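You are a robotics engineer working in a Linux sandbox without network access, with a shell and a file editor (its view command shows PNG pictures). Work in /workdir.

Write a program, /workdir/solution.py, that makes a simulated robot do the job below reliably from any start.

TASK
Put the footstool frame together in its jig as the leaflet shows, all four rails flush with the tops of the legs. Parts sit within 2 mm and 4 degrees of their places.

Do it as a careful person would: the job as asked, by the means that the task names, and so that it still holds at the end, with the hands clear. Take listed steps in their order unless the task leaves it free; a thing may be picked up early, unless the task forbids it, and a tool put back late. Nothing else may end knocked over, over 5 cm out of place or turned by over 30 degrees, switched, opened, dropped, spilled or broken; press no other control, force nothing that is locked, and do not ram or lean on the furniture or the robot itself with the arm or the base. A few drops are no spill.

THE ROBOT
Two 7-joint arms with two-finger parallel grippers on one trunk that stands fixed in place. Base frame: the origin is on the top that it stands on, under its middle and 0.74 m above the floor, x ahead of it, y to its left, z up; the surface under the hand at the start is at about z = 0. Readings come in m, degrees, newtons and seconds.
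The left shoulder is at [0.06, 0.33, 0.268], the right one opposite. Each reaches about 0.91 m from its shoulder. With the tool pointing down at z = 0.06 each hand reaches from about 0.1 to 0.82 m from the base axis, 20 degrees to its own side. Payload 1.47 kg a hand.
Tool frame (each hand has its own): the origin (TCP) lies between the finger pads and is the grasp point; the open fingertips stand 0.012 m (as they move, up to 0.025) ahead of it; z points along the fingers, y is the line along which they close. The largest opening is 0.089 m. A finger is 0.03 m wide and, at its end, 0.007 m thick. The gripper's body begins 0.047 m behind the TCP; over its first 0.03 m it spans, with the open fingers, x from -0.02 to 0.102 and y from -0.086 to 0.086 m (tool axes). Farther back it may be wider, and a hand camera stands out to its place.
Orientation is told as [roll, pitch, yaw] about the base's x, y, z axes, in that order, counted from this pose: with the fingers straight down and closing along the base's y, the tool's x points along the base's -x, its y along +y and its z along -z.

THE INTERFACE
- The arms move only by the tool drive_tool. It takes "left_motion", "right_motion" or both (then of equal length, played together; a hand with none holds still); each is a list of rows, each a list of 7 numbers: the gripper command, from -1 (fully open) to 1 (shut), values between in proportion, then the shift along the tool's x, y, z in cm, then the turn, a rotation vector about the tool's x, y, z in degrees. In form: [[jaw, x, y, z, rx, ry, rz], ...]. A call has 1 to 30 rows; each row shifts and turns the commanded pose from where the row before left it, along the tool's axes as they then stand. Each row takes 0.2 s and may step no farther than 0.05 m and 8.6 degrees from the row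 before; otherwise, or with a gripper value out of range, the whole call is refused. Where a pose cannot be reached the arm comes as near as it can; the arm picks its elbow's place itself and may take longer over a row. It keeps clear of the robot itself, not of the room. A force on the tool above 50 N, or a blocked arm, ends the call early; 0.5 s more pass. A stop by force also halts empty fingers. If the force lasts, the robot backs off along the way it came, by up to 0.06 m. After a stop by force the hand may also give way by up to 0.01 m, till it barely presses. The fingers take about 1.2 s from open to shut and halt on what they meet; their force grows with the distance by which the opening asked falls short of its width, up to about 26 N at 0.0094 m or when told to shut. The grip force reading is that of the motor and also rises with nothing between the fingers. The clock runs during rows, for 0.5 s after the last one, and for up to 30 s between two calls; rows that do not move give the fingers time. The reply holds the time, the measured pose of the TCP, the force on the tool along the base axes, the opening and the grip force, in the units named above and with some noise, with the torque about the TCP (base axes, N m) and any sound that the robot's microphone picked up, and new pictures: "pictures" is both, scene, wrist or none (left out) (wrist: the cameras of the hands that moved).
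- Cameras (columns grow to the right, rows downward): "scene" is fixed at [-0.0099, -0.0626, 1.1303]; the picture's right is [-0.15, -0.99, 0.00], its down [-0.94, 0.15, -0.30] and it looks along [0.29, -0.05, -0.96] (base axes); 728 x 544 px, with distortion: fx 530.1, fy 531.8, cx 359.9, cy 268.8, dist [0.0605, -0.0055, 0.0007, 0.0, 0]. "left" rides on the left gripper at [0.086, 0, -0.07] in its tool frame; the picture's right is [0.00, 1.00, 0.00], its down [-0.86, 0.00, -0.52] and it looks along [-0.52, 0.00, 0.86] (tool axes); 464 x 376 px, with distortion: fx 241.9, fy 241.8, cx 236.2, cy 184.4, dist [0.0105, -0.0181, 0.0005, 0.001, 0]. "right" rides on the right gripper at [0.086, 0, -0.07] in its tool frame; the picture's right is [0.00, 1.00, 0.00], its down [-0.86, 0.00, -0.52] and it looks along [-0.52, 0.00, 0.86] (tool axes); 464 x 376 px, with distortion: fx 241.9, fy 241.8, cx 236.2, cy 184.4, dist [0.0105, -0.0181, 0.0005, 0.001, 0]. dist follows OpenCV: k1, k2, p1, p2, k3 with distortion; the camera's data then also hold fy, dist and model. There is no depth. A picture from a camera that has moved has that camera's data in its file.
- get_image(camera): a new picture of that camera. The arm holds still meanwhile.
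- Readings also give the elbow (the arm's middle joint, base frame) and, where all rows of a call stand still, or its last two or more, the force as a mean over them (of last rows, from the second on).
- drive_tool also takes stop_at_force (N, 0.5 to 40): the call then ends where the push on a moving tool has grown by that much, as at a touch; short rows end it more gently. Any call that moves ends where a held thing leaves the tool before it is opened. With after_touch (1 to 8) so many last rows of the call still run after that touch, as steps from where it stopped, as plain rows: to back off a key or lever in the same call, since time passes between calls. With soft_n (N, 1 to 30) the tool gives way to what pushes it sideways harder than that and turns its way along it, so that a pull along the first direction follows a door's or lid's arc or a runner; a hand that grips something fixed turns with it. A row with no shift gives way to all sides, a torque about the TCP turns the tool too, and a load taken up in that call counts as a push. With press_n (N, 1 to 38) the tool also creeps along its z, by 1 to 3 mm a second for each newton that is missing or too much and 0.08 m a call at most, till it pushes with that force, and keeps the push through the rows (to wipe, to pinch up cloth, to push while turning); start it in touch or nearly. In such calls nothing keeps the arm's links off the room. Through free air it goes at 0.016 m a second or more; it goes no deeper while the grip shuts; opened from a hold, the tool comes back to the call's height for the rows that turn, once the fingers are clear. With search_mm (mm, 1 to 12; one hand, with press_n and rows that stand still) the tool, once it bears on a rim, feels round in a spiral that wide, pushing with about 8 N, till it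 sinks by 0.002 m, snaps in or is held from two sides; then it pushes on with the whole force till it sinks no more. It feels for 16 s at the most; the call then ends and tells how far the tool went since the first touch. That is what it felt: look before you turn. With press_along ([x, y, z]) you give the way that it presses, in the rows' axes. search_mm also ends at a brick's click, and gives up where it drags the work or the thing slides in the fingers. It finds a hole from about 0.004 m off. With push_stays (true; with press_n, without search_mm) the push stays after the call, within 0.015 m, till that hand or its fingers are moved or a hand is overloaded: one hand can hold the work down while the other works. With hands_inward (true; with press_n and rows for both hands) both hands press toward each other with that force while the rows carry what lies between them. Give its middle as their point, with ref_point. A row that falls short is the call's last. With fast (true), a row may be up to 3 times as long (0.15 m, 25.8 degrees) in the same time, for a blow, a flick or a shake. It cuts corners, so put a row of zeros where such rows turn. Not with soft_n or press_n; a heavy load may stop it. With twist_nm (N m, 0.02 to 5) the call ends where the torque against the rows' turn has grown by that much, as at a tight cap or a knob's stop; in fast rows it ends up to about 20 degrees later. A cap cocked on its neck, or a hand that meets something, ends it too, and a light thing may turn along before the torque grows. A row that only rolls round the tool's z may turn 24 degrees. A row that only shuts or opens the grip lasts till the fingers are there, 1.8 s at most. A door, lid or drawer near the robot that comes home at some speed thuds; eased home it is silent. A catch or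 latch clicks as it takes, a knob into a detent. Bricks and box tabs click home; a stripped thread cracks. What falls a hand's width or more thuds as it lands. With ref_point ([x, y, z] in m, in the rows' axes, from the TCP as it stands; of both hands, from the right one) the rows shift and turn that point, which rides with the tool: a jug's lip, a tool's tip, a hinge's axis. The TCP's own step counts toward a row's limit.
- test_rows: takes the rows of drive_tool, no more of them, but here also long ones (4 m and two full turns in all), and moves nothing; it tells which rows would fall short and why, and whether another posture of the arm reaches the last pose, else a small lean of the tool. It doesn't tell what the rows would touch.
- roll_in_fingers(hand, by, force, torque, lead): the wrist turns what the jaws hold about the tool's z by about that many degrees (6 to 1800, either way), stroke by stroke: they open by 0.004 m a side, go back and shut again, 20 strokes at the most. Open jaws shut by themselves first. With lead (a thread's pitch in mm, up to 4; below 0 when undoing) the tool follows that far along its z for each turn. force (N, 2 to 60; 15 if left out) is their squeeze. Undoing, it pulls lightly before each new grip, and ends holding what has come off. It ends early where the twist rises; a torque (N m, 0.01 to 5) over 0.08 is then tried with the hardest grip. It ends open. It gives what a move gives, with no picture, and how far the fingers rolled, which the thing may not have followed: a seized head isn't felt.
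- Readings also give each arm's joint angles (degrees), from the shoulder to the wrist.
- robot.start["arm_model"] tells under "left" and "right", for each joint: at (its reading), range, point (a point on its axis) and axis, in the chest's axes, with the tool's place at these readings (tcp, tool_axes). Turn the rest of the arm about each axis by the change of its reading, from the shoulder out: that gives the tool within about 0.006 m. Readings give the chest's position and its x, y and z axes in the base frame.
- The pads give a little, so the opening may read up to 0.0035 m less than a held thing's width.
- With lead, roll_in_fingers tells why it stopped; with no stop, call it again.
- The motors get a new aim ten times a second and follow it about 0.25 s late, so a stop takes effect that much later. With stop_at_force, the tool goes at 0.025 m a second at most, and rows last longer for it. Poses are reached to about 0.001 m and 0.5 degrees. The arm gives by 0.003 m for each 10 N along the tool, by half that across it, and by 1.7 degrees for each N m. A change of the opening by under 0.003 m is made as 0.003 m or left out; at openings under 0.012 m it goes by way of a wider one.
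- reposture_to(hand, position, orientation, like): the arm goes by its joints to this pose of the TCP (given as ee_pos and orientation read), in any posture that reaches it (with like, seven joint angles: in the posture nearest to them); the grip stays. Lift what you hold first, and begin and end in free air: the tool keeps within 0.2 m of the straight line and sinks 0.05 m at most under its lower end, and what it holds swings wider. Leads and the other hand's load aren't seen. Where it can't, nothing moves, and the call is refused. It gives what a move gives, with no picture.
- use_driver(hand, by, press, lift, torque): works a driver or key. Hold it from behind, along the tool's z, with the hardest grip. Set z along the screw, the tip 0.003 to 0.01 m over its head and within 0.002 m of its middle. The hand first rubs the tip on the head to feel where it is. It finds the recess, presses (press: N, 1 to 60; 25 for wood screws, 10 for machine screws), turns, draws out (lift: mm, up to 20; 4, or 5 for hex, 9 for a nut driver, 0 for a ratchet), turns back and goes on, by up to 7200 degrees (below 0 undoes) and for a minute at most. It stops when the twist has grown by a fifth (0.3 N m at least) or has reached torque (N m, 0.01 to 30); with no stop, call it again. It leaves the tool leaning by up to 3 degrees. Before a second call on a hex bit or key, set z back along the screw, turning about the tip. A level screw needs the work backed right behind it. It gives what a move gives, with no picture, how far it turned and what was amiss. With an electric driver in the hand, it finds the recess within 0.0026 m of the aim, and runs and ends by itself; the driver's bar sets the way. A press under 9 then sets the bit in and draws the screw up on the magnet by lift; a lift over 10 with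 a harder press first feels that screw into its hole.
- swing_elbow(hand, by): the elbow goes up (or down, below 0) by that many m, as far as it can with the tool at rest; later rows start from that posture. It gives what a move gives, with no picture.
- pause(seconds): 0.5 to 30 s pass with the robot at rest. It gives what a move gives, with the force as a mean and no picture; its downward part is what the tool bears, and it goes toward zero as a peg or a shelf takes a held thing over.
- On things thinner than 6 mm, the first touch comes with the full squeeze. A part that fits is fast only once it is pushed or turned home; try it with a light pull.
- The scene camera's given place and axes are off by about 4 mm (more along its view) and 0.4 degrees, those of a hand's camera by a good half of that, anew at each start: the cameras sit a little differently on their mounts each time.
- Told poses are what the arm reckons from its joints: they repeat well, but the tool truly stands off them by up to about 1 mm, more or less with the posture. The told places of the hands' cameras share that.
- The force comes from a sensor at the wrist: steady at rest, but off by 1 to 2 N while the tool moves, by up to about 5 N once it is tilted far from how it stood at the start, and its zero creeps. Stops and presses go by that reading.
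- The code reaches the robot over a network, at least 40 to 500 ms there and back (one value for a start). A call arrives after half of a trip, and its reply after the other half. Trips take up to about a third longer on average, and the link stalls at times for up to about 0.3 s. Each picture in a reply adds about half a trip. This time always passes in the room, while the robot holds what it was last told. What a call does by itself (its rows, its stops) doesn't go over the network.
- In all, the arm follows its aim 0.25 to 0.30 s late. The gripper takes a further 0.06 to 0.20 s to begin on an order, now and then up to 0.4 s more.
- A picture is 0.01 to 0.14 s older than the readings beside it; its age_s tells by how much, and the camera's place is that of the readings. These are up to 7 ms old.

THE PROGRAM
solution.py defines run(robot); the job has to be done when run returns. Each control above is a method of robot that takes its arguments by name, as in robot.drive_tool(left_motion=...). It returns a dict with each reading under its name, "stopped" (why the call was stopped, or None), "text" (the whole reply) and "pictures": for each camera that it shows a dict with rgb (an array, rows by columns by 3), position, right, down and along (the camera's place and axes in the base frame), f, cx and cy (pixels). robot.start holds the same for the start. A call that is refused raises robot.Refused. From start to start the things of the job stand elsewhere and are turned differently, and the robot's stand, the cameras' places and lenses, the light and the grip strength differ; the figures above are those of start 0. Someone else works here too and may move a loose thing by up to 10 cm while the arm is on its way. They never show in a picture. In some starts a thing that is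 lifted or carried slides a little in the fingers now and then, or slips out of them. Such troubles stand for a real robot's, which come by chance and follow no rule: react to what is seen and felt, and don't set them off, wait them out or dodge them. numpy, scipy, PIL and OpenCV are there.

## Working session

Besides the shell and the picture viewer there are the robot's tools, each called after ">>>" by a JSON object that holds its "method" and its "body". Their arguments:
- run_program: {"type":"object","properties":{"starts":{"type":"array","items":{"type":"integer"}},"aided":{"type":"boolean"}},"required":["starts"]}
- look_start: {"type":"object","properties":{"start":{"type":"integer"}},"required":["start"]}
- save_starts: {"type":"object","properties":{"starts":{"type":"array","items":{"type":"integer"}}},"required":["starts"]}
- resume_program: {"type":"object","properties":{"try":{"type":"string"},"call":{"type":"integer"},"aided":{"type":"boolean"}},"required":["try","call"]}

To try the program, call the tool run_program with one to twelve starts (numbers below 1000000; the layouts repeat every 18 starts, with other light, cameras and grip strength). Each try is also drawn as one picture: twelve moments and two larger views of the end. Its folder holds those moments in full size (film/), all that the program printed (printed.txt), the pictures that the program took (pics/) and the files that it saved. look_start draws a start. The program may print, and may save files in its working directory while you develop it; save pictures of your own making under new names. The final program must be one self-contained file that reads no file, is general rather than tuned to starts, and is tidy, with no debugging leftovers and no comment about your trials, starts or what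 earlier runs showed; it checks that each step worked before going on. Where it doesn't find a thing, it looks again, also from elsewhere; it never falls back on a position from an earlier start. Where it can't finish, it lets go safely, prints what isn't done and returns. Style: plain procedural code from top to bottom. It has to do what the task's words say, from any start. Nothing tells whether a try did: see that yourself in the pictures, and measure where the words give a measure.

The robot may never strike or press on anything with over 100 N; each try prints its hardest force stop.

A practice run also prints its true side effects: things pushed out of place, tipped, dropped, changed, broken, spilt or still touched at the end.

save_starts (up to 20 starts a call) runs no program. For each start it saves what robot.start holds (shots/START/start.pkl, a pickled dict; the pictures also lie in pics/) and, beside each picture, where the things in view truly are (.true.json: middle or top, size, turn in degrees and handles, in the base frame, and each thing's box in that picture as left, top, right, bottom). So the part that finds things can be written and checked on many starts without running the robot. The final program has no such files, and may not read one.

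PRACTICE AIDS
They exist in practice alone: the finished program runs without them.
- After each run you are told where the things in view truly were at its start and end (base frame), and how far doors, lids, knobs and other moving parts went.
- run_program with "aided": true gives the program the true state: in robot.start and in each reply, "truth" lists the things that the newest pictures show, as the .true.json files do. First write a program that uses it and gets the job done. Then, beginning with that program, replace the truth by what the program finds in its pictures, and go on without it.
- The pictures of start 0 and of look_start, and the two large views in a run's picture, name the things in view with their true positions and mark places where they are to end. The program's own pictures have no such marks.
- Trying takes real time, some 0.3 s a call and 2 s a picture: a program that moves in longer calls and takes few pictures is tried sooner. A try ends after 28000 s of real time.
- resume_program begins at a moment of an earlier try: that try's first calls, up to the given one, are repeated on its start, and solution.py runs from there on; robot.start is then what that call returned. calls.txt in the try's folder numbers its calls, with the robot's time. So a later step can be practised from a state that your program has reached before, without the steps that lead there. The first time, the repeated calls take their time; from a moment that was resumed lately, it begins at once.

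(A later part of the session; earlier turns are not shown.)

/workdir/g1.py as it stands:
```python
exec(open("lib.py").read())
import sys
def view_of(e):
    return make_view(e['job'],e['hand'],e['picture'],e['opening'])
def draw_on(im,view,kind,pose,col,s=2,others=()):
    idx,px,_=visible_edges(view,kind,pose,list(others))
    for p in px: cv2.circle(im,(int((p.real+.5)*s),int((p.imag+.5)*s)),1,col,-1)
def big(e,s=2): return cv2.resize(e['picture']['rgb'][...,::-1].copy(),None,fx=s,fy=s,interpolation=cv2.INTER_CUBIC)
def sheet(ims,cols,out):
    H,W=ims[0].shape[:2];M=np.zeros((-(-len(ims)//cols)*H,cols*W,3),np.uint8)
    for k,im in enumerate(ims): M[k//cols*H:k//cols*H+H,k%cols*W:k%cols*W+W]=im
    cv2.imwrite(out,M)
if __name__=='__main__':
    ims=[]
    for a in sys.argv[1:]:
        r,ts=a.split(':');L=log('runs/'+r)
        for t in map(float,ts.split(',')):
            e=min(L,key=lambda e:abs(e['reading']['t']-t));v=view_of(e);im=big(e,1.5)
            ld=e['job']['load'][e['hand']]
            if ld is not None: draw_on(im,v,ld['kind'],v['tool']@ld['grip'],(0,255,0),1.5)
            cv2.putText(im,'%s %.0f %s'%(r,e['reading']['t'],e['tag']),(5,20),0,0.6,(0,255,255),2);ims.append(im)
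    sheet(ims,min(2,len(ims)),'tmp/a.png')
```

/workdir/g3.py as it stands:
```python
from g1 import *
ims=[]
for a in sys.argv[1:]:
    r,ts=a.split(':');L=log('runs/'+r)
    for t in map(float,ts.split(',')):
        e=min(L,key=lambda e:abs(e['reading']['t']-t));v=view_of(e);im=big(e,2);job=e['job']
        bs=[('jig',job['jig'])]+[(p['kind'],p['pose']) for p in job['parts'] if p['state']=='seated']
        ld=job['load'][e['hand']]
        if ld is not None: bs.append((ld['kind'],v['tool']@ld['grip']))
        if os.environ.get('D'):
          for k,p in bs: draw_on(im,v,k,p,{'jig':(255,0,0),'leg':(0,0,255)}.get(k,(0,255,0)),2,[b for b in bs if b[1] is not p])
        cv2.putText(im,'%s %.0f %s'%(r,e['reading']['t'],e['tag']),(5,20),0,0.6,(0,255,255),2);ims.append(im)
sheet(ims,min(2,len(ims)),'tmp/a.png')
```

View /workdir/tmp/a.png

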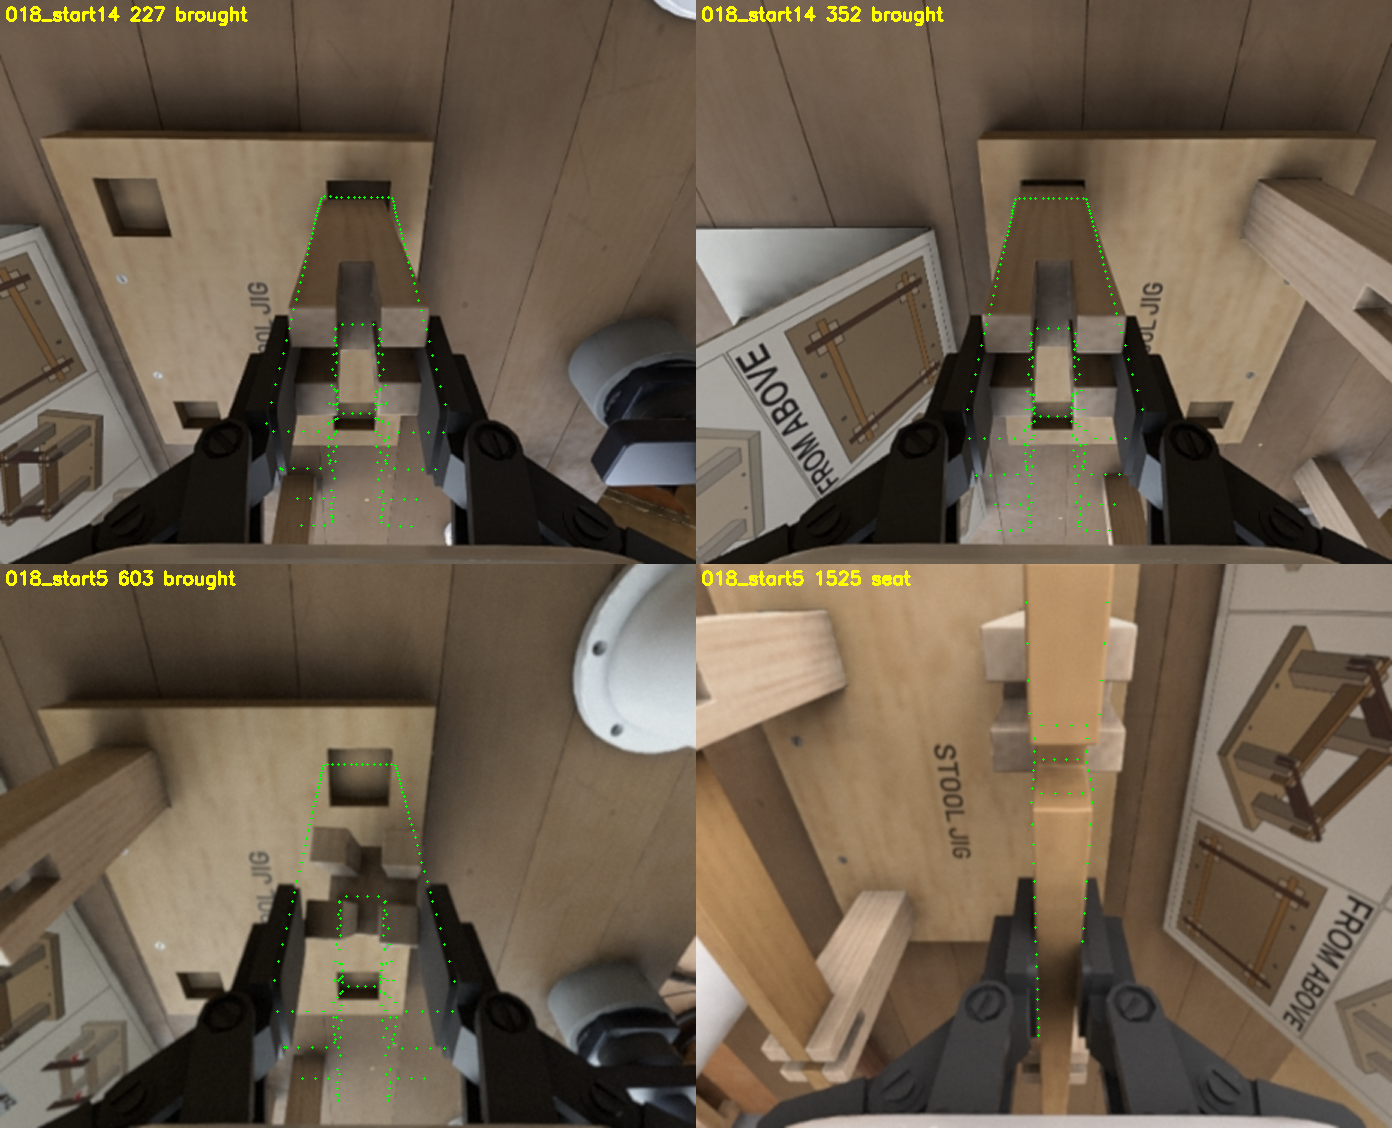

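```bash
cd /workdir && f(){ awk -F'[][|]' -v a=$2 -v b=$3 '$2>=a && $2<=b' runs/018_start$1/printed.txt | grep -v -E "remeasure leg|hub|no route|elbow|not arrived|found" | cut -c1-150; }; f 14 719 923; echo; f 14 985 1004; echo; f 14 1170 1295
```

```text
[719|1088] locate (0.5 -0.5 -0.0 | 0.01 -0.09 0.03) 0.93 198
[719|1088] home? leg 0.3 -0.2 [-0.24 -0.   -0.  ]
[719|1090] MOVE right long (384.0 -301.3 18.8 | -0.03 -0.01 -1.68) (40.0 -0.0 12.9 | 180.00 0.00 -0.00) 4.6 0.032 []
[728|1097] reposture left [-13.2 -37.3  -9.6 117.   -6.   99.8   8.3]
[740|1108] recheck short (-1.2 -0.8 -0.0 | -0.01 0.01 -0.19) 0.78 94
[740|1108] recheck long (-1.1 -0.6 -0.4 | 0.00 -0.05 -0.05) 0.98 132
[748|1116] recheck long (-0.1 -0.1 -0.2 | 0.00 0.03 -0.04) 0.97 81
[752|1123] gripped 0.012 27.6 (-40.1 0.6 13.1 | 179.94 -0.17 0.10) 0.95 [ 0.1 -0.4 -0.3]
[769|1153] grip (-1.2 0.0 4.9 | -0.00 5.95 0.00) 0.94 local (-0.2 -0.0 -1.1 | 0.00 0.44 0.01) 0.61
[776|1165] grip (0.1 0.1 -0.8 | -0.00 -0.48 -0.04) 0.97 local (0.1 0.1 -0.8 | -0.00 -0.48 -0.04) 0.97
[779|1171] grip (0.1 0.0 -0.7 | -0.00 -0.45 -0.03) 0.95 local (0.1 0.0 -0.7 | -0.00 -0.45 -0.03) 0.95
[779|1171] locate (1.5 -0.5 0.3 | -0.14 -0.03 0.03) 0.85 390
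[779|1171] line up (1.9 0.6 67.6 | -0.48 0.17 -0.36) target (-74.9 0.2 144.0 | 0.01 -0.04 90.18)
[784|1181] grip (0.0 0.0 -0.8 | -0.00 -0.54 -0.02) 0.93 local (0.0 0.0 -0.8 | -0.00 -0.54 -0.02) 0.93
[784|1181] locate (1.8 -0.8 0.2 | -0.11 0.00 0.02) 0.84 324
[784|1181] line up (0.7 0.8 42.9 | 0.08 -0.08 0.08) target (-74.9 0.2 144.0 | 0.01 -0.04 90.17)
[788|1185]    there (0.2 0.5 -0.3 | 0.08 -0.08 0.08)
[791|1188] lower 6.3 -> 0.2 [ 0.4 -0.4 -0.8] [0.11, 0.04, 0.01]
[791|1188] TAP long 0.036 0 0.2 [0.3  0.03]
[792|1193] grip (-0.0 0.0 -0.7 | -0.00 -0.56 -0.02) 0.96 local (-0.0 0.0 -0.7 | -0.00 -0.56 -0.02) 0.96
[792|1193] line up (0.1 0.2 32.6 | 0.07 -0.08 0.07) target (-74.9 0.2 144.0 | 0.01 -0.04 90.17)
[799|1200]    there (-0.0 0.2 0.2 | 0.07 -0.08 0.07)
[800|1202] lower 2.1 -> 0.4 [ 0.1 -0.2 -1.4] [0.09, 0.0, -0.03]
[803|1206] lower 7.1 -> 3.4 [ 0.4 -0.7 -0.6] [0.15, 0.05, -0.04]
[805|1210] locate (1.6 -0.8 -0.2 | -0.01 -0.10 0.01) 0.83 234
[805|1210] remeasure long (-75.3 -0.6 144.1 | 0.01 -0.06 90.13) 0.89 38
[815|1221] locate (1.4 -0.4 0.0 | -0.07 -0.06 -0.05) 0.91 431
[815|1221] remeasure long (-75.3 -0.8 144.1 | 0.00 -0.01 90.16) 0.78 111
[815|1221] home? long 0.9 0.2 [ 0.   -0.94 -0.  ]
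[815|1221] FAILED
[821|1225] reposture right [ -8.  -37.8 -12.6 116.8  -7.8 100.3  10.6]
[923|1328] remeasure long (-75.0 -1.1 144.2 | 0.09 -0.03 90.07) 0.91 1051
[923|1328] remeasure long (74.1 -2.1 143.9 | -0.00 -0.01 89.76) 0.31 1049
[923|1328] remeasure short (-0.1 -104.2 143.7 | 0.01 -0.02 -0.22) 0.18 632
[923|1328] remeasure short (-0.0 104.0 143.1 | 0.02 -0.00 -0.04) 0.16 747
[923|1339] home? leg 0.5 0.2 [0.42 0.   0.  ]
[923|1339] home? leg 0.4 0.4 [-0.37 -0.   -0.  ]
[923|1339] home? leg 0.4 -0.2 [-0.18 -0.   -0.  ]
[923|1339] home? leg 0.3 0.2 [-0.09 -0.   -0.  ]
[923|1339] home? long 1.1 0.1 [ 0.   -1.09 -0.  ]
[923|1340] MOVE right long (256.4 -50.3 144.2 | 0.08 0.01 90.08) (40.0 -0.0 12.9 | 180.00 0.00 -0.00) 3.2 0.032 []

[988|1421]    there (-1.1 0.5 -0.9 | -0.12 0.04 -0.10)
[989|1423] lower 1.8 -> -0.4 [ 0.2 -0.9 -1. ] [0.17, 0.01, 0.05]
[992|1426] lower 6.9 -> 2.5 [ 0.  -0.7 -0.7] [0.16, 0.02, 0.02]
[994|1428] locate (0.9 -0.7 -0.1 | 0.00 -0.05 -0.05) 0.91 228
[994|1428] remeasure long (-74.8 -1.1 144.0 | 0.01 -0.04 90.05) 0.96 37
[1004|1440] locate (0.6 -0.4 0.3 | -0.07 -0.05 -0.12) 0.85 385
[1004|1440] remeasure long (-75.0 -2.0 144.0 | 0.00 -0.05 90.17) 0.89 104
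[1004|1440] home? long 2.0 -0.1 [ 0.  -1.9 -0. ]
[1004|1440] FAILED

[1175|1642]    there (-0.9 0.2 0.0 | -0.01 0.31 -0.08)
[1176|1644] lower 2.1 -> 1.0 [ 0.   0.6 -0.7] [-0.08, 0.01, 0.02]
[1179|1647] lower 7.3 -> 4.7 [-0.2 -0.1  0.3] [0.04, -0.03, 0.01]
[1180|1651] locate (0.6 -1.0 -0.9 | -0.15 0.02 -0.03) 0.9 208
[1180|1651] remeasure long (-74.6 0.2 144.0 | 0.01 -0.04 90.14) 0.8 36
[1191|1661] locate (0.3 -0.5 -0.4 | -0.03 0.04 -0.02) 0.92 404
[1191|1661] remeasure long (-74.7 0.0 144.0 | 0.01 -0.04 89.98) 0.96 106
[1191|1661] home? long 0.3 -0.3 [ 0.   -0.04 -0.  ]
[1245|1719] reposture left [  1.8 -39.4 -17.9 116.6 -11.5 101.3  15.6]
[1295|1776] remeasure long (-74.6 -0.3 144.4 | 0.10 -0.05 89.96) 0.91 1060
[1295|1776] remeasure long (74.4 -1.6 143.9 | 0.00 -0.03 89.86) 0.27 1077
[1295|1776] remeasure short (0.1 -104.5 143.6 | 0.00 -0.01 -0.23) 0.16 626
[1295|1776] remeasure short (0.4 104.3 143.2 | 0.01 -0.00 -0.08) 0.17 754
[1295|1787] home? leg 0.3 0.1 [0.23 0.   0.  ]
[1295|1787] home? leg 0.6 0.5 [-0.46 -0.   -0.  ]
[1295|1787] home? leg 0.3 -0.1 [-0.1 -0.  -0. ]
[1295|1787] home? leg 0.5 0.5 [-0.19 -0.   -0.  ]
[1295|1787] home? long 0.6 0.2 [ 0.   -0.31 -0.  ]
[1295|1787] MOVE left long (432.8 449.7 17.7 | 0.00 0.02 -179.70) (-40.0 0.0 12.9 | 180.00 0.00 180.00) 9.8 0.032 []
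```

```bash
cd /workdir && for s in 1 17 4 5 6 7 8 10 11 12 13 14; do echo "== $s"; grep -E -B7 "home\? long" runs/018_start$s/printed.txt | grep -E "true up|remeasure long|home\? long" | awk '{ if ($2=="remeasure" && $NF>500) next; print }' | sed -e 's/remeasure long//' -e 's/|[0-9]*\]//' | cut -c1-75; done 2>&1 | head -150
```

```text
== 1
[424  (-75.5 -1.0 144.0 | -0.02 0.02 89.78) 0.89 32
[433  (-75.3 -1.4 144.0 | -0.01 0.05 89.91) 0.87 105
[433 home? long 1.5 0.2 [-0.   -1.68 -0.  ]
[521 home? long 1.8 0.6 [ 0.   -1.64 -0.  ]
[585  (-75.0 0.4 144.0 | -0.01 0.03 90.11) 0.75 28
[593  (-75.0 -0.1 144.0 | -0.01 0.04 89.93) 0.83 105
[593 home? long 0.1 -0.3 [-0.   -0.22 -0.  ]
[681 home? long 1.0 0.5 [-0.    0.01  0.  ]
[749  (-74.9 3.2 145.0 | -0.02 0.00 89.96) 1.0 11
[749  (75.3 0.2 144.0 | 0.01 -0.00 -90.37) 0.88 22
[758  (75.2 0.2 144.1 | 0.01 -0.08 -90.37) 0.8 100
[758 home? long 0.2 -0.2 [0.  0.3 0. ]
[873 home? long 1.0 0.5 [-0.    0.03  0.  ]
[873 home? long 1.2 0.4 [0.   0.75 0.  ]
[1206 home? long 1.2 0.6 [ 0.   -0.18 -0.  ]
[1206 home? long 1.1 0.4 [-0.   -0.36 -0.  ]
== 17
[382  (75.0 0.9 144.0 | -0.02 0.05 -89.90) 0.98 37
[389  (75.1 0.7 144.0 | -0.02 -0.02 -89.83) 0.87 104
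[389 home? long 0.7 0.2 [-0.    0.67  0.  ]
[462  (-75.6 -0.8 144.0 | -0.02 -0.01 -90.00) 0.93 34
[462 true up [-0.   0.6  0. ]
[472  (-75.9 -2.3 144.0 | -0.02 0.01 -89.96) 0.95 94
[472 home? long 2.5 0.2 [ 0.   -2.08 -0.  ]
[554 home? long 0.9 0.6 [-0.   0.6  0. ]
[554 home? long 2.4 0.4 [ 0.01 -1.86 -0.  ]
[605  (75.7 5.9 144.8 | 0.06 0.05 -90.10) 1.0 12
[605  (-75.4 -0.8 144.0 | -0.01 0.03 -89.99) 0.88 39
[613  (-75.3 -1.9 144.0 | -0.02 0.01 -89.99) 0.92 106
[613 home? long 2.0 -0.2 [ 0.   -1.32 -0.  ]
[693 home? long 0.8 0.5 [-0.   0.6  0. ]
[693 home? long 1.3 0.3 [ 0.   -0.75 -0.  ]
[875 home? long 1.1 0.6 [-0.    0.34  0.  ]
[875 home? long 1.0 0.4 [ 0.   -0.24 -0.  ]
[991 home? long 1.2 0.6 [-0.    0.29  0.  ]
[991 home? long 1.0 0.2 [ 0.   -0.33 -0.  ]
[1194 home? long 1.1 0.8 [-0.    0.14  0.  ]
[1194 home? long 1.0 0.4 [ 0.   -0.13 -0.  ]
[1348 home? long 0.9 0.8 [-0.    0.14  0.  ]
[1348 home? long 0.7 0.3 [-0.    0.11  0.  ]
== 4
[430  (-74.9 -0.8 144.0 | -0.02 -0.01 90.19) 0.88 36
[439  (-74.8 -0.8 144.0 | -0.02 -0.03 90.27) 0.94 102
[439 home? long 0.9 0.3 [ 0.   -0.72 -0.  ]
[500  (-75.9 -0.2 144.2 | -0.02 -0.04 90.32) 0.89 34
[500  (75.4 1.0 144.0 | -0.03 -0.02 90.20) 0.86 39
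[509  (75.4 1.3 143.9 | -0.02 -0.01 90.19) 0.76 108
[509 home? long 1.4 0.1 [-0.    1.04  0.  ]
[594 home? long 1.2 0.7 [ 0.   -0.43 -0.  ]
[594 home? long 1.5 -0.0 [0.   1.16 0.  ]
[649  (-74.9 1.9 144.9 | 0.05 -0.03 90.19) 1.0 13
[649  (75.4 1.1 144.0 | -0.02 -0.01 89.94) 0.69 35
[658  (75.6 1.7 144.0 | -0.02 0.03 89.80) 0.86 102
[658 home? long 1.8 -0.1 [0.   1.55 0.  ]
[748 home? long 1.1 0.7 [ 0.   -0.44 -0.  ]
[748 home? long 2.0 0.0 [0.   1.65 0.  ]
[804  (-74.8 -2.8 144.8 | 0.08 -0.05 90.19) 0.0 0
[804  (75.6 -0.2 144.0 | -0.02 0.00 89.82) 0.7 35
[813  (75.7 -0.3 144.0 | -0.02 -0.04 89.89) 0.93 102
[813 home? long 0.8 -0.1 [-0.   -0.66 -0.  ]
[894 home? long 1.3 0.8 [ 0.   -0.42 -0.  ]
[894 home? long 0.9 -0.0 [-0.  -0.7 -0. ]
[1144 home? long 0.9 1.0 [-0.    0.41  0.  ]
[1144 home? long 0.6 0.0 [0.   0.13 0.  ]
== 5
[1462  (-74.8 0.3 144.0 | -0.02 0.04 -90.00) 0.74 36
[1472  (-75.0 0.2 144.1 | -0.02 -0.02 -90.18) 0.73 104
[1472 home? long 0.2 -0.3 [0.  0.1 0. ]
[1669 home? long 0.7 0.6 [-0.  -0.2 -0. ]
[1782 home? long 1.0 0.9 [-0.   -0.16 -0.  ]
[1875  (-75.2 1.3 145.0 | -0.10 -0.04 -89.98) 0.84 16
[1875  (75.0 0.8 144.0 | -0.02 0.02 -89.95) 0.87 35
[1885  (74.9 0.3 144.0 | -0.02 -0.01 -90.05) 0.91 104
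[1885 home? long 0.3 -0.1 [-0.    0.62  0.  ]
== 6
[451  (-74.8 -0.1 144.0 | 0.01 0.05 -90.09) 1.0 26
[462  (-74.9 -0.3 144.0 | 0.01 0.03 -90.03) 0.89 100
[462 home? long 0.3 0.2 [-0.   -0.33 -0.  ]
[522  (-75.7 -0.3 144.2 | -0.02 0.04 -89.99) 1.0 10
[522  (75.6 0.4 144.0 | 0.01 0.05 -89.94) 0.77 31
[530  (75.6 0.2 144.1 | 0.01 -0.02 -90.00) 0.81 100
[530 home? long 0.7 0.4 [0.   0.08 0.  ]
[862 home? long 2.2 0.1 [ 0.   -1.46 -0.  ]
[862 home? long 1.5 -0.1 [-0.    1.64  0.  ]
[920  (-74.2 -0.4 144.1 | 0.01 0.03 -89.91) 0.89 34
[929  (-74.2 -0.6 144.1 | 0.01 0.10 -89.94) 0.92 102
[929 home? long 1.0 -0.5 [ 0.   -0.24 -0.  ]
[1021 home? long 1.3 0.5 [ 0.   -0.51 -0.  ]
[1021 home? long 1.6 -0.0 [-0.    1.61  0.  ]
[1081  (-74.6 -6.8 144.8 | -0.04 0.09 -90.02) 0.0 0
[1081  (75.3 -0.8 144.0 | -0.01 -0.04 89.92) 0.82 34
[1090  (75.5 -1.1 144.0 | -0.01 -0.07 89.81) 0.85 98
[1090 home? long 1.2 -0.3 [ 0.   -1.15 -0.  ]
[1182 home? long 1.5 0.6 [ 0.   -0.59 -0.  ]
[1182 home? long 1.3 0.1 [-0.   -1.08 -0.  ]
[1243  (-74.6 3.1 145.0 | -0.08 0.10 -89.95) 1.0 11
[1243  (75.6 -0.8 144.0 | -0.02 -0.05 89.96) 0.79 35
[1252  (75.5 -1.0 144.0 | -0.01 -0.04 89.95) 0.94 104
[1252 home? long 1.2 -0.4 [-0.   -0.79 -0.  ]
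[1345 home? long 1.5 0.7 [ 0.   -0.53 -0.  ]
[1345 home? long 0.9 0.2 [-0.   -0.21 -0.  ]
[1622 home? long 1.4 0.7 [-0.   -0.58 -0.  ]
[1622 home? long 0.7 0.3 [-0.   -0.18 -0.  ]
== 7
[387  (75.8 1.0 144.0 | -0.00 -0.04 90.13) 0.8 35
[395  (75.6 1.2 143.9 | -0.01 -0.03 90.04) 0.94 106
[395 home? long 1.4 0.0 [-0.    0.82  0.  ]
[445  (76.2 -1.0 144.0 | -0.03 -0.02 90.08) 1.0 13
[445  (-75.2 0.1 144.0 | 0.01 0.05 -90.14) 0.76 35
[453  (-75.4 0.4 144.0 | 0.01 0.03 -90.20) 0.87 106
[453 home? long 0.5 0.2 [-0.   -0.17 -0.  ]
[665 home? long 0.8 0.8 [ 0.   -0.18 -0.  ]
[665 home? long 0.8 0.6 [0.   0.31 0.  ]
== 8
[488  (-75.2 1.0 144.0 | -0.02 0.01 -90.02) 0.8 28
[498  (-75.3 1.1 144.0 | -0.01 0.04 -89.99) 0.9 106
[498 home? long 1.2 0.2 [-0.    0.89  0.  ]
[573  (-76.4 0.9 144.2 | -0.05 0.06 -89.82) 0.9 10
[573  (75.0 0.4 144.0 | -0.01 0.01 -89.79) 0.76 35
[583  (74.8 0.1 144.0 | -0.01 0.00 -89.92) 0.6 100
[583 home? long 0.2 0.2 [ 0.   -0.28 -0.  ]
[936 home? long 0.8 0.5 [ 0.  -0.3 -0. ]
[936 home? long 0.9 0.3 [ 0.   -0.46 -0.  ]
== 10
[414  (-75.0 0.2 144.0 | 0.00 -0.03 90.09) 0.85 38
[423  (-75.1 -0.1 144.0 | -0.01 -0.01 89.96) 0.93 104
[423 home? long 0.1 0.1 [-0.  -0.4 -0. ]
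[489  (-76.0 0.9 144.3 | 0.00 -0.01 89.93) 0.69 19
[489  (75.1 -0.1 143.7 | -0.01 -0.12 -90.02) 0.72 51
[498  (75.1 0.7 143.7 | -0.00 -0.11 -90.12) 0.87 114
[498 home? long 0.7 0.1 [0.   0.89 0.  ]
[786 home? long 0.8 0.4 [-0.    0.13  0.  ]
[786 home? long 0.9 0.6 [ 0.   -0.09 -0.  ]
== 11
[404  (75.4 -0.3 144.0 | 0.00 0.03 90.01) 0.83 35
[412  (75.7 -0.6 144.0 | 0.00 0.03 90.17) 0.84 104
[412 home? long 0.9 0.2 [ 0.   -0.43 -0.  ]
[464  (76.8 4.4 144.2 | -0.03 0.01 90.08) 1.0 9
[464  (-75.1 0.6 144.0 | 0.00 0.02 89.85) 0.77 38
[473  (-74.9 0.9 144.1 | 0.00 0.05 90.13) 0.82 105
[473 home? long 0.9 0.3 [0.  0.8 0. ]
[695 home? long 0.8 0.4 [ 0.   -0.05 -0.  ]
[695 home? long 1.2 1.0 [-0.    0.03  0.  ]
== 12
[427  (75.3 0.3 144.0 | 0.02 0.00 90.11) 0.92 35
[436  (75.4 0.4 144.0 | 0.02 -0.02 89.96) 0.89 103
[436 home? long 0.6 0.2 [-0.    0.41  0.  ]
[494  (76.4 -0.3 144.2 | -0.01 -0.00 90.07) 1.0 12
[494  (-75.0 -0.6 144.0 | 0.01 -0.01 90.02) 0.81 34
```

```bash
cd /workdir && for s in 1 17 4 6 13; do echo "=== $s"; grep -E "MOVE|FAILED|DROPPED|no route|out of reach|CAP" runs/018_start$s/printed.txt | cut -c1-130; done
```

```text
=== 1
[90|192] MOVE left leg (344.0 222.7 75.5 | -0.02 -0.01 42.54) (0.0 0.0 50.0 | 180.00 0.00 -90.00) 4.5 0.06 []
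[178|313] MOVE left leg (344.8 294.8 75.7 | -0.01 0.01 -133.77) (0.0 0.0 50.0 | 180.00 0.00 180.00) 4.5 0.06 []
[242|432] MOVE left leg (236.9 262.2 75.6 | -0.01 -0.03 77.95) (0.0 0.0 53.1 | -180.00 15.00 -90.00) 5.6 0.06 []
[296|533] MOVE left leg (170.2 295.5 75.7 | 0.05 -0.03 35.11) (0.0 0.0 53.1 | -180.00 15.00 -90.00) 10.8 0.06 []
[360|647] MOVE right long (470.3 -278.1 17.9 | 0.01 0.03 -9.25) (40.0 -0.0 12.9 | 180.00 0.00 -0.00) 7.0 0.032 []
[433|747] FAILED
[521|862] MOVE right long (255.1 -1.9 144.7 | 0.02 0.01 90.10) (40.0 -0.0 12.9 | 180.00 0.00 -0.00) 5.2 0.032 []
[681|1079] MOVE right long (291.2 -182.0 18.2 | 0.00 -0.01 177.29) (-55.0 0.0 12.9 | 180.00 0.00 180.00) 10.3 0.023 []
[758|1183] MOVE right short (288.0 -345.5 18.2 | 0.04 -0.01 -177.45) (-28.0 0.0 15.9 | 180.00 15.00 180.00) 6.5 0.032 []
[783|1213] FAILED
[783|1213] DROPPED right short (330.3 -96.0 226.0 | 179.50 15.00 1.30)
[873|1317] MOVE right short (203.3 -464.7 18.7 | 0.01 0.01 -151.56) (-28.0 0.0 15.9 | 180.00 15.00 180.00) 10.3 0.032 []
[953|1444] MOVE left short (271.7 -234.6 6.5 | 90.00 0.01 151.56) (-58.0 21.3 -0.0 | -90.00 0.00 180.00) 5.1 0.055999999999999994 
=== 17
[86|143] MOVE right leg (267.1 173.0 75.3 | -0.01 -0.02 53.54) (0.0 0.0 50.0 | 180.00 0.00 -0.00) 3.7 0.06 []
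[161|270] MOVE left leg (456.1 235.1 75.5 | -0.02 -0.05 38.20) (0.0 0.0 50.0 | 180.00 0.00 -90.00) 3.8 0.06 []
[223|373] MOVE left leg (302.9 296.3 75.2 | 0.02 -0.09 25.76) (0.0 0.0 50.0 | 180.00 0.00 -0.00) 5.4 0.06 []
[275|468] MOVE left leg (210.1 328.8 75.3 | -0.02 -0.05 79.70) (0.0 0.0 53.1 | -180.00 15.00 -90.00) 8.2 0.06 []
[325|566] MOVE right long (276.3 -296.7 18.4 | 0.00 0.02 165.34) (-40.0 0.0 15.9 | 180.00 15.00 180.00) 7.1 0.032 []
[389|684] MOVE right long (104.4 -105.3 17.8 | 0.01 0.02 96.47) (-40.0 0.0 15.9 | 180.00 -15.00 180.00) 13.2 0.032 []
[411|712] no route right (107.3 -144.8 47.0 | 179.90 -14.98 -83.74) (255.6 -9.9 225.4 | -179.96 -14.77 89.81)
[472|813] FAILED
[554|920] MOVE right long (255.6 -52.4 144.6 | -0.01 -0.03 -89.90) (-40.0 0.0 12.9 | 180.00 0.00 180.00) 6.5 0.032 []
[613|1011] FAILED
[693|1119] MOVE right short (426.0 -442.6 18.3 | -0.01 -0.01 51.50) (28.0 -0.0 12.9 | 180.00 0.00 -0.00) 6.5 0.032 []
[766|1239] MOVE right short (160.9 -425.9 6.0 | -90.00 0.00 174.49) (-58.0 -25.6 0.0 | 90.00 0.00 150.00) 6.5 0.055999999999999994
[793|1271] FAILED
[793|1271] DROPPED right short (259.5 -525.3 63.9 | 169.50 31.00 -45.00)
[875|1376] MOVE right short (212.9 -500.5 6.8 | 90.00 0.00 -33.47) (58.0 21.3 0.0 | 90.00 0.00 0.00) 4.9 0.055999999999999994 ['me
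[906|1411] FAILED
[906|1411] DROPPED right short (221.9 -435.6 148.9 | 135.60 -0.10 -179.10)
[991|1518] MOVE right short (277.1 -368.8 6.7 | 90.00 0.01 -179.34) (-58.0 21.3 -0.0 | -90.00 0.00 180.00) 5.0 0.05599999999999999
[1091|1677] FAILED
[1194|1816] MOVE left short (430.4 350.5 18.3 | -0.00 0.02 -179.64) (-28.0 0.0 12.9 | 180.00 0.00 180.00) 9.6 0.032 []
=== 4
[91|174] MOVE right leg (185.0 86.8 75.4 | 0.00 -0.00 11.67) (0.0 0.0 50.0 | 180.00 0.00 90.00) 4.0 0.06 []
[180|310] MOVE left leg (146.5 -64.0 75.6 | 0.03 0.03 43.96) (0.0 0.0 50.0 | 180.00 0.00 -90.00) 3.7 0.06 []
[250|431] MOVE left leg (418.9 179.8 75.2 | 0.01 0.01 -90.14) (0.0 0.0 50.0 | 180.00 0.00 90.00) 4.1 0.06 []
[322|560] MOVE left leg (243.3 302.7 75.6 | -0.01 -0.04 135.65) (0.0 0.0 53.1 | 180.00 15.00 180.00) 7.6 0.06 []
[375|658] MOVE left long (378.0 -235.6 18.2 | -0.02 0.02 0.94) (-40.0 0.0 12.9 | 180.00 0.00 180.00) 7.1 0.032 []
[439|744] MOVE right long (216.2 -500.7 18.3 | -0.02 0.00 1.79) (40.0 -0.0 15.9 | 180.00 15.00 -0.00) 10.5 0.032 []
[509|848] FAILED
[594|955] MOVE right long (404.5 -48.8 144.1 | -0.01 0.03 90.02) (40.0 -0.0 12.9 | 180.00 0.00 -0.00) 6.9 0.032 []
[658|1051] FAILED
[748|1160] MOVE left long (404.6 -48.3 144.1 | 0.01 0.01 89.95) (-40.0 0.0 12.9 | 180.00 0.00 180.00) 7.0 0.032 []
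[894|1340] MOVE right short (324.0 -295.6 18.1 | -0.01 -0.02 -169.54) (-28.0 0.0 12.9 | 180.00 0.00 180.00) 6.0 0.032 []
[978|1455] MOVE right short (326.1 -401.1 17.5 | -0.02 0.01 4.74) (28.0 -0.0 12.9 | 180.00 0.00 -0.00) 9.2 0.032 []
=== 6
[95|184] MOVE right leg (301.1 223.0 75.5 | 0.03 0.02 81.47) (0.0 0.0 50.0 | 180.00 0.00 -0.00) 3.7 0.06 []
[187|328] MOVE left leg (361.7 347.9 75.4 | -0.02 0.02 4.08) (0.0 0.0 50.0 | 180.00 0.00 -0.00) 4.7 0.06 []
[251|439] MOVE left leg (84.5 149.6 75.5 | 0.02 0.02 39.27) (0.0 0.0 53.1 | -180.00 15.00 -90.00) 4.2 0.06 []
[310|547] MOVE left leg (499.2 400.2 75.2 | -0.02 -0.02 43.89) (0.0 0.0 50.0 | 180.00 0.00 -0.00) 7.1 0.06 []
[381|656] MOVE right long (349.4 -180.3 18.7 | 0.03 -0.03 -172.32) (-40.0 0.0 12.9 | 180.00 0.00 180.00) 4.9 0.032 []
[462|761] MOVE right long (335.9 -436.1 18.5 | 0.01 -0.00 173.67) (-40.0 0.0 12.9 | 180.00 0.00 180.00) 9.7 0.032 []
[530|861] MOVE left short (226.2 -250.4 18.5 | 0.03 -0.01 176.79) (-28.0 0.0 15.9 | 180.00 15.00 180.00) 7.1 0.032 []
[736|1242] FAILED
[862|1393] MOVE left long (255.7 48.5 144.9 | -0.06 0.00 -89.99) (40.0 -0.0 12.9 | 180.00 0.00 -0.00) 5.6 0.032 []
[1021|1585] MOVE left long (405.5 52.0 144.5 | -0.02 -0.02 89.97) (-40.0 0.0 12.9 | 180.00 0.00 180.00) 6.8 0.032 []
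[1090|1674] FAILED
[1182|1781] MOVE right long (405.6 49.3 144.5 | -0.02 -0.05 89.87) (40.0 -0.0 12.9 | 180.00 0.00 -0.00) 7.0 0.032 []
[1345|1958] MOVE left short (379.4 351.3 17.9 | -0.01 -0.00 -0.15) (28.0 -0.0 12.9 | 180.00 0.00 -0.00) 5.6 0.032 []
[1444|2093] MOVE right short (303.7 -327.0 18.3 | 0.00 0.00 -172.70) (-28.0 0.0 12.9 | 180.00 0.00 180.00) 9.7 0.032 []
[1502|2176] FAILED
[1622|2318] MOVE right short (382.0 -350.2 18.6 | 0.01 -0.02 135.39) (-28.0 0.0 12.9 | 180.00 0.00 180.00) 9.4 0.032 []
[1710|2449] CAP
=== 13
[84|179] MOVE right leg (142.3 97.3 74.9 | 0.00 -0.02 34.39) (0.0 0.0 50.0 | 180.00 0.00 -0.00) 3.5 0.06 []
[164|286] MOVE left leg (198.9 283.8 75.8 | 0.01 -0.02 78.54) (0.0 0.0 53.1 | -180.00 15.00 -90.00) 4.4 0.06 []
[221|391] MOVE left leg (510.6 419.3 76.1 | 0.01 0.01 1.57) (0.0 0.0 50.0 | 180.00 0.00 -0.00) 4.5 0.06 []
[276|485] MOVE left leg (268.3 498.0 75.2 | 0.03 -0.02 72.23) (0.0 0.0 50.0 | 180.00 0.00 -0.00) 7.8 0.06 []
[332|590] MOVE left long (191.6 -131.1 18.2 | 0.02 0.02 149.04) (-40.0 0.0 12.9 | 180.00 0.00 180.00) 6.3 0.032 []
[393|685] FAILED
[471|790] MOVE left long (255.8 52.0 144.2 | -0.01 -0.01 90.00) (-40.0 0.0 12.9 | 180.00 0.00 180.00) 4.5 0.032 []
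[619|993] MOVE right long (296.7 -238.8 18.1 | -0.01 -0.03 1.28) (40.0 -0.0 12.9 | 180.00 0.00 -0.00) 9.4 0.023 []
[696|1099] MOVE right short (422.8 -280.4 18.0 | -0.04 -0.01 -0.29) (28.0 -0.0 12.9 | 180.00 0.00 -0.00) 6.1 0.032 []
[767|1216] MOVE right short (369.4 -357.7 17.8 | 0.07 -0.02 -175.07) (-28.0 0.0 12.9 | 180.00 0.00 180.00) 9.4 0.032 []
```

```bash
cd /workdir && f(){ awk -F'[][|]' -v a=$2 -v b=$3 '$2>=a && $2<=b' runs/018_start$1/printed.txt | grep -v -E "remeasure leg|hub|no route|elbow|not arrived|found|locate|lower " | sed -e 's/ local.*//' -e 's/|[0-9]*\]/]/' | cut -c1-125; }; f 6 556 737 | head -48; echo; f 6 1470 1503;  echo; f 17 1030 1100
```

```text
[556] recheck short (-0.1 0.5 0.6 | 0.01 0.12 0.22) 0.78 118
[560] gripped 0.0119 23.9 (-22.8 0.1 21.8 | -179.80 -15.08 179.68) 0.41 [ 0.  -1.6  1.4]
[572] grip (0.1 0.2 -6.3 | 0.00 -1.23 0.08) 0.55
[579] grip (-0.0 0.2 -1.8 | 0.00 -0.43 0.09) 0.63
[581] grip (-0.5 0.6 6.8 | 0.03 0.73 0.18) 0.81
[581] remeasure long (75.4 0.3 144.1 | -0.03 -0.04 -90.05) 0.91 60
[581] line up (1.8 -0.7 60.6 | -0.12 0.08 -0.62) target (0.3 105.0 144.0 | -0.05 0.01 -179.77)
[586] grip (-0.1 -0.0 0.1 | 0.02 -0.02 0.04) 0.81
[586] remeasure long (75.3 0.3 144.0 | -0.07 -0.06 -90.04) 0.86 57
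[586] line up (0.2 0.2 42.8 | 0.36 0.07 -0.20) target (0.2 105.0 144.0 | -0.05 0.01 -179.77)
[589]    there (0.1 0.5 -0.4 | 0.26 0.07 -0.22)
[591] TAP short 0.036 0 0.0 [-0.2  -0.01]
[593] grip (-0.0 -0.0 0.1 | 0.00 0.02 0.00) 0.78
[593] line up (-0.4 -0.0 32.4 | 0.26 0.07 -0.40) target (0.1 104.8 144.0 | -0.05 0.01 -179.60)
[596]    there (-0.0 0.0 0.2 | -0.31 0.16 0.15)
[598] TAP short 0.018 0 1.7 [2.9  0.12]
[601] grip (0.5 0.1 1.7 | -0.00 1.11 0.03) 0.82
[601] line up (-0.3 0.0 21.5 | -0.31 -1.02 0.12) target (0.1 104.8 144.0 | -0.05 0.01 -179.60)
[604]    there (0.2 -0.4 0.0 | 0.07 -0.12 -0.08)
[607] TAP short 0.018 1 1.6 [3.4  0.15]
[609] grip (-0.0 -0.0 -0.4 | 0.00 -0.09 0.02) 0.87
[609] line up (-0.0 -0.1 23.1 | 0.09 -2.31 -0.13) target (0.1 104.8 144.0 | -0.05 0.01 -179.60)
[612]    there (-0.1 0.4 0.0 | 0.08 -0.12 -0.13)
[615] TAP short 0.018 2 1.9 [3.3  0.14]
[617] grip (0.0 -0.0 -0.2 | 0.00 -0.05 0.03) 0.81
[617] line up (0.2 -0.2 23.5 | 0.09 -2.31 -0.17) target (0.1 104.8 144.0 | -0.05 0.01 -179.60)
[620]    there (0.1 0.3 -0.2 | 0.01 -0.12 0.31)
[622] TAP short 0.018 3 2.9 [1.2  0.11]
[625] grip (-0.0 -0.0 -0.2 | -0.00 -0.01 0.04) 0.81
[625] line up (0.4 0.3 23.0 | 0.10 -2.30 0.20) target (0.1 104.8 144.0 | -0.05 0.01 -179.60)
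[628]    there (-0.1 0.1 -0.2 | 0.02 -0.10 0.27)
[630] TAP short 0.018 4 2.1 [4.7  0.24]
[633] grip (-0.1 -0.1 0.1 | 0.00 0.29 0.06) 0.82
[633] line up (-0.4 -0.1 23.1 | 0.11 -2.29 0.16) target (0.1 104.8 144.0 | -0.05 0.01 -179.60)
[636]    there (-0.1 -0.7 0.2 | -0.18 -0.10 -0.22)
[638] TAP short 0.018 5 1.9 [4.6  0.23]
[641] grip (0.1 -0.0 -0.1 | -0.00 0.28 -0.01) 0.8
[641] line up (0.6 -1.1 23.1 | -0.17 -2.38 -0.22) target (0.1 104.8 144.0 | -0.05 0.01 -179.60)
[644]    there (-0.1 -0.5 0.4 | -0.18 -0.19 -0.22)
[646] TAP short 0.018 6 1.5 [4.6  0.21]
[649] grip (0.0 0.0 0.6 | -0.01 0.69 -0.03) 0.87
[649] line up (-0.1 0.3 23.6 | -0.17 -2.37 -0.19) target (0.1 104.8 144.0 | -0.05 0.01 -179.60)
[652]    there (0.4 0.5 -0.3 | -0.17 -0.08 0.11)
[655] TAP short 0.018 7 1.8 [4.8  0.21]
[657] grip (-0.3 0.0 -0.3 | 0.01 0.88 0.10) 0.8
[657] line up (-0.6 -0.4 21.8 | -0.16 -1.50 0.00) target (0.1 104.8 144.0 | -0.05 0.01 -179.60)
[660]    there (0.1 -0.1 -0.1 | 0.22 -0.10 -0.08)
[662] TAP short 0.018 8 1.4 [4.8  0.21]

[1479] grip (6.3 0.0 0.3 | 0.00 0.61 -0.02) 0.95
[1484] grip (2.2 -0.0 1.9 | -0.00 2.47 -0.02) 0.91
[1487] grip (-0.0 -0.0 -0.2 | -0.00 -0.00 0.00) 0.88
[1487] remeasure long (75.6 -0.2 144.5 | 0.11 -0.07 90.05) 0.78 81
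[1487] line up (-4.2 1.0 64.6 | 0.02 2.51 0.23) target (0.5 -105.2 144.0 | -0.05 0.01 -179.96)
[1492] grip (-8.5 0.0 -0.9 | 0.00 -2.29 0.01) 0.87
[1492] remeasure long (75.5 -0.2 144.4 | 0.13 -0.08 90.06) 0.86 66
[1492] line up (9.4 -0.1 45.1 | -0.01 -2.19 -0.14) target (0.6 -105.2 144.0 | -0.05 0.01 -179.96)
[1496] grip (8.0 0.0 -0.2 | 0.00 1.83 0.00) 0.86
[1496] remeasure long (75.4 -0.2 144.4 | 0.16 -0.08 90.09) 0.8 69
[1496] line up (-8.3 0.1 42.5 | 0.15 1.60 -0.18) target (0.5 -105.2 144.0 | -0.05 0.01 -179.96)
[1500] grip (-8.0 0.1 0.7 | 0.00 -2.19 -0.01) 0.87
[1500] remeasure long (75.4 -0.3 144.4 | 0.15 -0.09 90.06) 0.82 66
[1500] line up (8.6 -0.1 44.2 | 0.11 -2.32 -0.17) target (0.6 -105.2 144.0 | -0.05 0.01 -179.97)
[1502] FAILED

[1032] meet (-0.3 0.0 0.3 | 0.00 0.07 -0.19) 0.8010588565680871 94
[1035] meet (-2.2 -0.0 -0.9 | 0.09 0.04 0.06) 0.8390508935136795 117
[1039] meet (0.2 0.0 -0.2 | -0.02 -0.05 0.00) 0.8520700724830909 84
[1042] gripped 0.0119 27.5 (-27.6 0.2 12.7 | 179.87 -0.01 0.25) 0.92 [-0.3 -1.5  1.7]
[1060] grip (0.1 0.0 -0.0 | 0.01 0.16 -0.02) 0.94
[1063] grip (-0.0 0.0 -0.1 | 0.00 0.19 -0.02) 0.92
[1063] remeasure long (75.2 0.8 145.0 | 0.10 0.04 -89.75) 0.97 83
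[1063] line up (1.1 0.3 66.7 | 0.16 -0.09 -0.23) target (0.2 -104.9 144.0 | 0.03 0.02 0.26)
[1067] grip (-0.2 -0.0 -2.4 | -0.00 -2.16 0.02) 0.94
[1067] remeasure long (75.2 0.6 145.1 | 0.14 0.04 -89.83) 0.75 69
[1067] line up (0.0 0.5 46.6 | 0.08 2.14 -0.19) target (0.2 -105.0 144.0 | 0.03 0.02 0.23)
[1070]    there (-0.0 0.1 0.1 | 0.19 0.14 0.02)
[1072] TAP short 0.036 0 0.2 [ 0.   -0.01]
[1073] grip (-0.0 0.0 0.6 | -0.00 0.14 0.02) 0.82
[1073] line up (0.1 -0.4 32.8 | 0.19 0.14 -0.25) target (0.3 -105.0 144.0 | 0.03 0.02 0.38)
[1077]    there (-0.4 -0.1 -0.4 | -0.01 -0.25 -0.06)
[1079] TAP short 0.018 0 0.7 [ 0.3  -0.05]
[1080] grip (-0.0 -0.0 0.0 | -0.00 -0.06 0.01) 0.92
[1080] line up (-0.5 -0.4 17.9 | -0.02 2.05 -0.06) target (0.3 -105.0 144.0 | 0.03 0.02 0.38)
[1083]    there (-0.3 -0.0 0.0 | -0.11 -0.24 -0.06)
[1085] TAP short 0.011999999999999999 0 -0.5 [ 0.1  -0.02]
[1086] grip (0.0 -0.0 0.3 | -0.00 0.44 -0.01) 0.87
[1086] line up (-0.3 -0.0 11.2 | -0.02 2.05 -0.05) target (0.3 -105.0 144.0 | 0.03 0.02 0.38)
[1089]    there (0.4 -0.2 2.5 | -0.21 0.85 0.14)
[1091] FAILED
[1095] grip (0.0 0.1 7.1 | -0.00 1.23 -0.01) 0.86
```

```bash
cd /workdir && f(){ awk -F'[][|]' -v a=$2 -v b=$3 '$2>=a && $2<=b' runs/018_start$1/printed.txt | grep -v -E "remeasure leg|hub|no route|elbow|not arrived|found|locate|lower |there" | sed -e 's/ local.*//' -e 's/|[0-9]*\]/]/' | cut -c1-125; }; f 14 1560 1800 | head -50; f 14 1780 1830
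```

```text
[1560] grip (0.0 -0.0 -0.2 | 0.00 -0.06 0.01) 0.88
[1560] line up (-0.0 0.0 32.4 | 0.08 0.03 0.12) target (74.9 -0.2 144.0 | 0.01 -0.04 89.91)
[1571] remeasure long (-75.2 3.8 145.0 | 0.19 -0.11 90.18) 0.92 12
[1571] remeasure long (74.9 -0.2 144.0 | 0.01 -0.04 89.92) 0.96 35
[1582] remeasure long (74.7 -0.2 144.1 | 0.01 -0.01 89.75) 0.78 102
[1582] home? long 0.3 -0.1 [0.   0.06 0.  ]
[1582] MOVE right short (345.3 -356.6 18.2 | -0.01 -0.00 -7.40) (28.0 -0.0 12.9 | 180.00 0.00 -0.00) 6.1 0.023 []
[1596] recheck short (1.7 -1.3 -0.1 | -0.02 -0.01 -0.15) 0.78 113
[1596] recheck short (-1.6 -0.5 -0.1 | -0.00 -0.02 -0.14) 0.93 106
[1603] recheck short (-0.2 -0.5 -0.1 | 0.01 0.01 0.15) 0.71 86
[1607] gripped 0.012 28.2 (-28.5 0.8 13.5 | -179.97 -0.13 -0.02) 0.84 [ 0.2  0.  -0.3]
[1621] grip (-0.1 0.1 1.0 | 0.00 0.21 0.01) 0.95
[1624] grip (-0.1 -0.0 0.7 | -0.00 0.15 0.02) 0.96
[1624] remeasure long (74.6 -0.3 144.0 | 0.05 0.00 89.74) 0.86 85
[1624] line up (1.9 1.1 68.2 | -0.24 0.23 0.01) target (0.0 104.8 144.0 | 0.04 0.01 -0.15)
[1630] grip (-0.1 -0.0 0.7 | 0.00 -0.08 -0.03) 0.94
[1630] remeasure long (74.6 -0.1 144.0 | 0.08 0.01 89.79) 0.75 72
[1630] line up (0.7 0.7 43.6 | 0.17 0.12 -0.00) target (-0.1 104.8 144.0 | 0.04 0.01 -0.15)
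[1636] TAP short 0.036 0 0.2 [-0.2   0.02]
[1637] grip (-0.2 -0.1 2.1 | -0.00 0.25 -0.03) 0.9
[1637] line up (0.3 0.0 30.7 | 0.17 -0.13 0.16) target (-0.1 105.2 144.0 | 0.04 0.01 -0.28)
[1644] TAP short 0.018 0 0.5 [2.4  0.04]
[1647] grip (0.0 0.0 -0.4 | 0.00 0.04 -0.02) 0.95
[1647] line up (0.2 0.3 22.7 | -0.03 2.27 -0.11) target (-0.1 105.2 144.0 | 0.04 0.01 -0.28)
[1654] TAP short 0.018 1 0.4 [ 0.8 -0. ]
[1655] grip (0.1 0.0 -0.5 | 0.00 0.04 -0.01) 0.92
[1655] line up (-0.5 -0.0 17.6 | -0.03 2.26 -0.10) target (-0.1 105.2 144.0 | 0.04 0.01 -0.28)
[1661] TAP short 0.011999999999999999 0 0.7 [ 3.   -0.28]
[1664] grip (0.0 -0.0 -0.5 | 0.00 -0.00 -0.01) 0.92
[1664] line up (-0.5 -0.1 17.2 | -0.03 2.26 -0.07) target (-0.1 105.2 144.0 | 0.04 0.01 -0.28)
[1670] TAP short 0.011999999999999999 1 0.6 [ 3.7  -0.29]
[1673] grip (0.1 -0.0 0.2 | 0.00 -0.06 -0.02) 0.91
[1673] line up (-0.4 0.3 16.8 | -0.02 2.26 -0.05) target (-0.1 105.2 144.0 | 0.04 0.01 -0.28)
[1679] TAP short 0.011999999999999999 2 1.1 [ 3.2  -0.25]
[1682] grip (0.0 0.0 -0.3 | 0.00 -0.10 -0.00) 0.91
[1682] line up (-0.3 -0.2 16.2 | -0.02 2.27 -0.05) target (-0.1 105.2 144.0 | 0.04 0.01 -0.28)
[1689] TAP short 0.011999999999999999 3 1.4 [ 2.5  -0.24]
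[1691] grip (0.0 0.0 -0.4 | 0.00 -0.13 0.00) 0.9
[1691] line up (-0.2 0.3 16.8 | -0.02 2.27 -0.05) target (-0.1 105.2 144.0 | 0.04 0.01 -0.28)
[1698] TAP short 0.011999999999999999 4 1.3 [ 2.6 -0.2]
[1701] grip (0.0 -0.0 -0.4 | -0.00 -0.11 -0.00) 0.91
[1701] line up (-0.3 -0.4 17.4 | -0.02 2.27 -0.04) target (-0.1 105.2 144.0 | 0.04 0.01 -0.28)
[1707] TAP short 0.011999999999999999 5 1.0 [ 2.6  -0.28]
[1710] grip (0.0 -0.0 -0.4 | -0.00 -0.17 0.01) 0.91
[1710] line up (0.1 -0.2 16.9 | -0.12 1.88 -0.05) target (-0.1 105.2 144.0 | 0.04 0.01 -0.28)
[1716] TAP short 0.011999999999999999 6 1.2 [ 3.2  -0.22]
[1719] grip (0.0 -0.0 -0.3 | 0.00 -0.15 0.00) 0.91
[1719] line up (-0.8 0.3 16.5 | -0.02 2.19 0.06) target (-0.1 105.2 144.0 | 0.04 0.01 -0.28)
[1725] TAP short 0.011999999999999999 7 0.3 [ 1.8 -0.2]
[1728] grip (0.0 0.0 -0.5 | -0.00 -0.17 0.00) 0.92
[1780] TAP short 0.011999999999999999 13 0.9 [ 2.3  -0.14]
[1783] grip (0.1 0.0 -0.3 | -0.00 -0.47 -0.00) 0.91
[1783] line up (1.5 -0.5 18.5 | -0.02 2.07 -0.25) target (-0.1 105.2 144.0 | 0.04 0.01 -0.28)
[1789] TAP short 0.011999999999999999 14 0.3 [ 1.6  -0.04]
[1791] grip (0.1 0.0 -0.3 | 0.00 -0.45 0.01) 0.91
[1791] line up (-0.2 0.8 13.3 | 0.18 2.40 0.23) target (-0.1 105.2 144.0 | 0.04 0.01 -0.28)
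[1799] FAILED
[1803] grip (1.6 0.0 -2.2 | 0.00 -3.63 0.03) 0.93
[1813] grip (0.2 0.2 2.3 | -0.00 -1.36 0.07) 0.88
[1830] recheck short (0.2 0.7 -0.0 | -0.00 -0.01 -0.03) 0.94 98
```

```bash
cd /workdir && D=1 python g3.py 018_start14:1582,1791 018_start6:1492,1496; awk -F'[][|]' '$2>=1800' runs/018_start14/printed.txt | grep -E "remeasure|found|home" | cut -c1-100
```

```text
[1942|2631] remeasure leg (-74.8 -104.9 87.1 | -0.11 -0.06 -0.13) 0.93 656
[1942|2631] remeasure long (-74.9 1.8 144.8 | 0.23 -0.09 90.01) 0.6 1058
[1942|2631] remeasure leg (74.4 -105.0 87.2 | -0.13 -0.03 -90.30) 0.95 821
[1942|2631] remeasure leg (-75.3 105.2 86.9 | 0.08 -0.05 -179.80) 0.89 862
[1942|2631] remeasure leg (74.7 105.3 87.0 | 0.05 0.06 -0.28) 0.92 898
[1942|2631] remeasure long (74.3 0.7 144.8 | 0.09 0.02 89.96) 0.9 1072
[1942|2631] remeasure long (-74.9 1.7 144.7 | 0.06 0.00 90.02) 0.59 1078
[1942|2631] remeasure short (-0.0 -103.9 143.2 | 0.00 -0.02 -0.36) 0.2 615
[1942|2631] remeasure short (-0.3 104.9 143.3 | 0.00 0.01 -0.34) 0.16 747
[1942|2642] found short (281.4 201.1 18.2 | -0.00 0.01 0.14) 0.88
[1942|2642] found long (256.4 -34.8 144.5 | -0.61 0.01 -89.99) 0.87
[1942|2642] found short (362.7 -502.5 18.7 | 0.01 -0.00 -103.94) 0.82
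[1942|2642] home? leg 0.2 0.2 [0.2 0.  0. ]
[1942|2642] home? leg 0.6 0.3 [-0.59 -0.   -0.  ]
[1942|2642] home? leg 0.3 -0.1 [-0.25 -0.   -0.  ]
[1942|2642] home? leg 0.5 0.0 [-0.33 -0.   -0.  ]
[1942|2642] home? long 1.3 0.9 [0.   0.58 0.  ]
```

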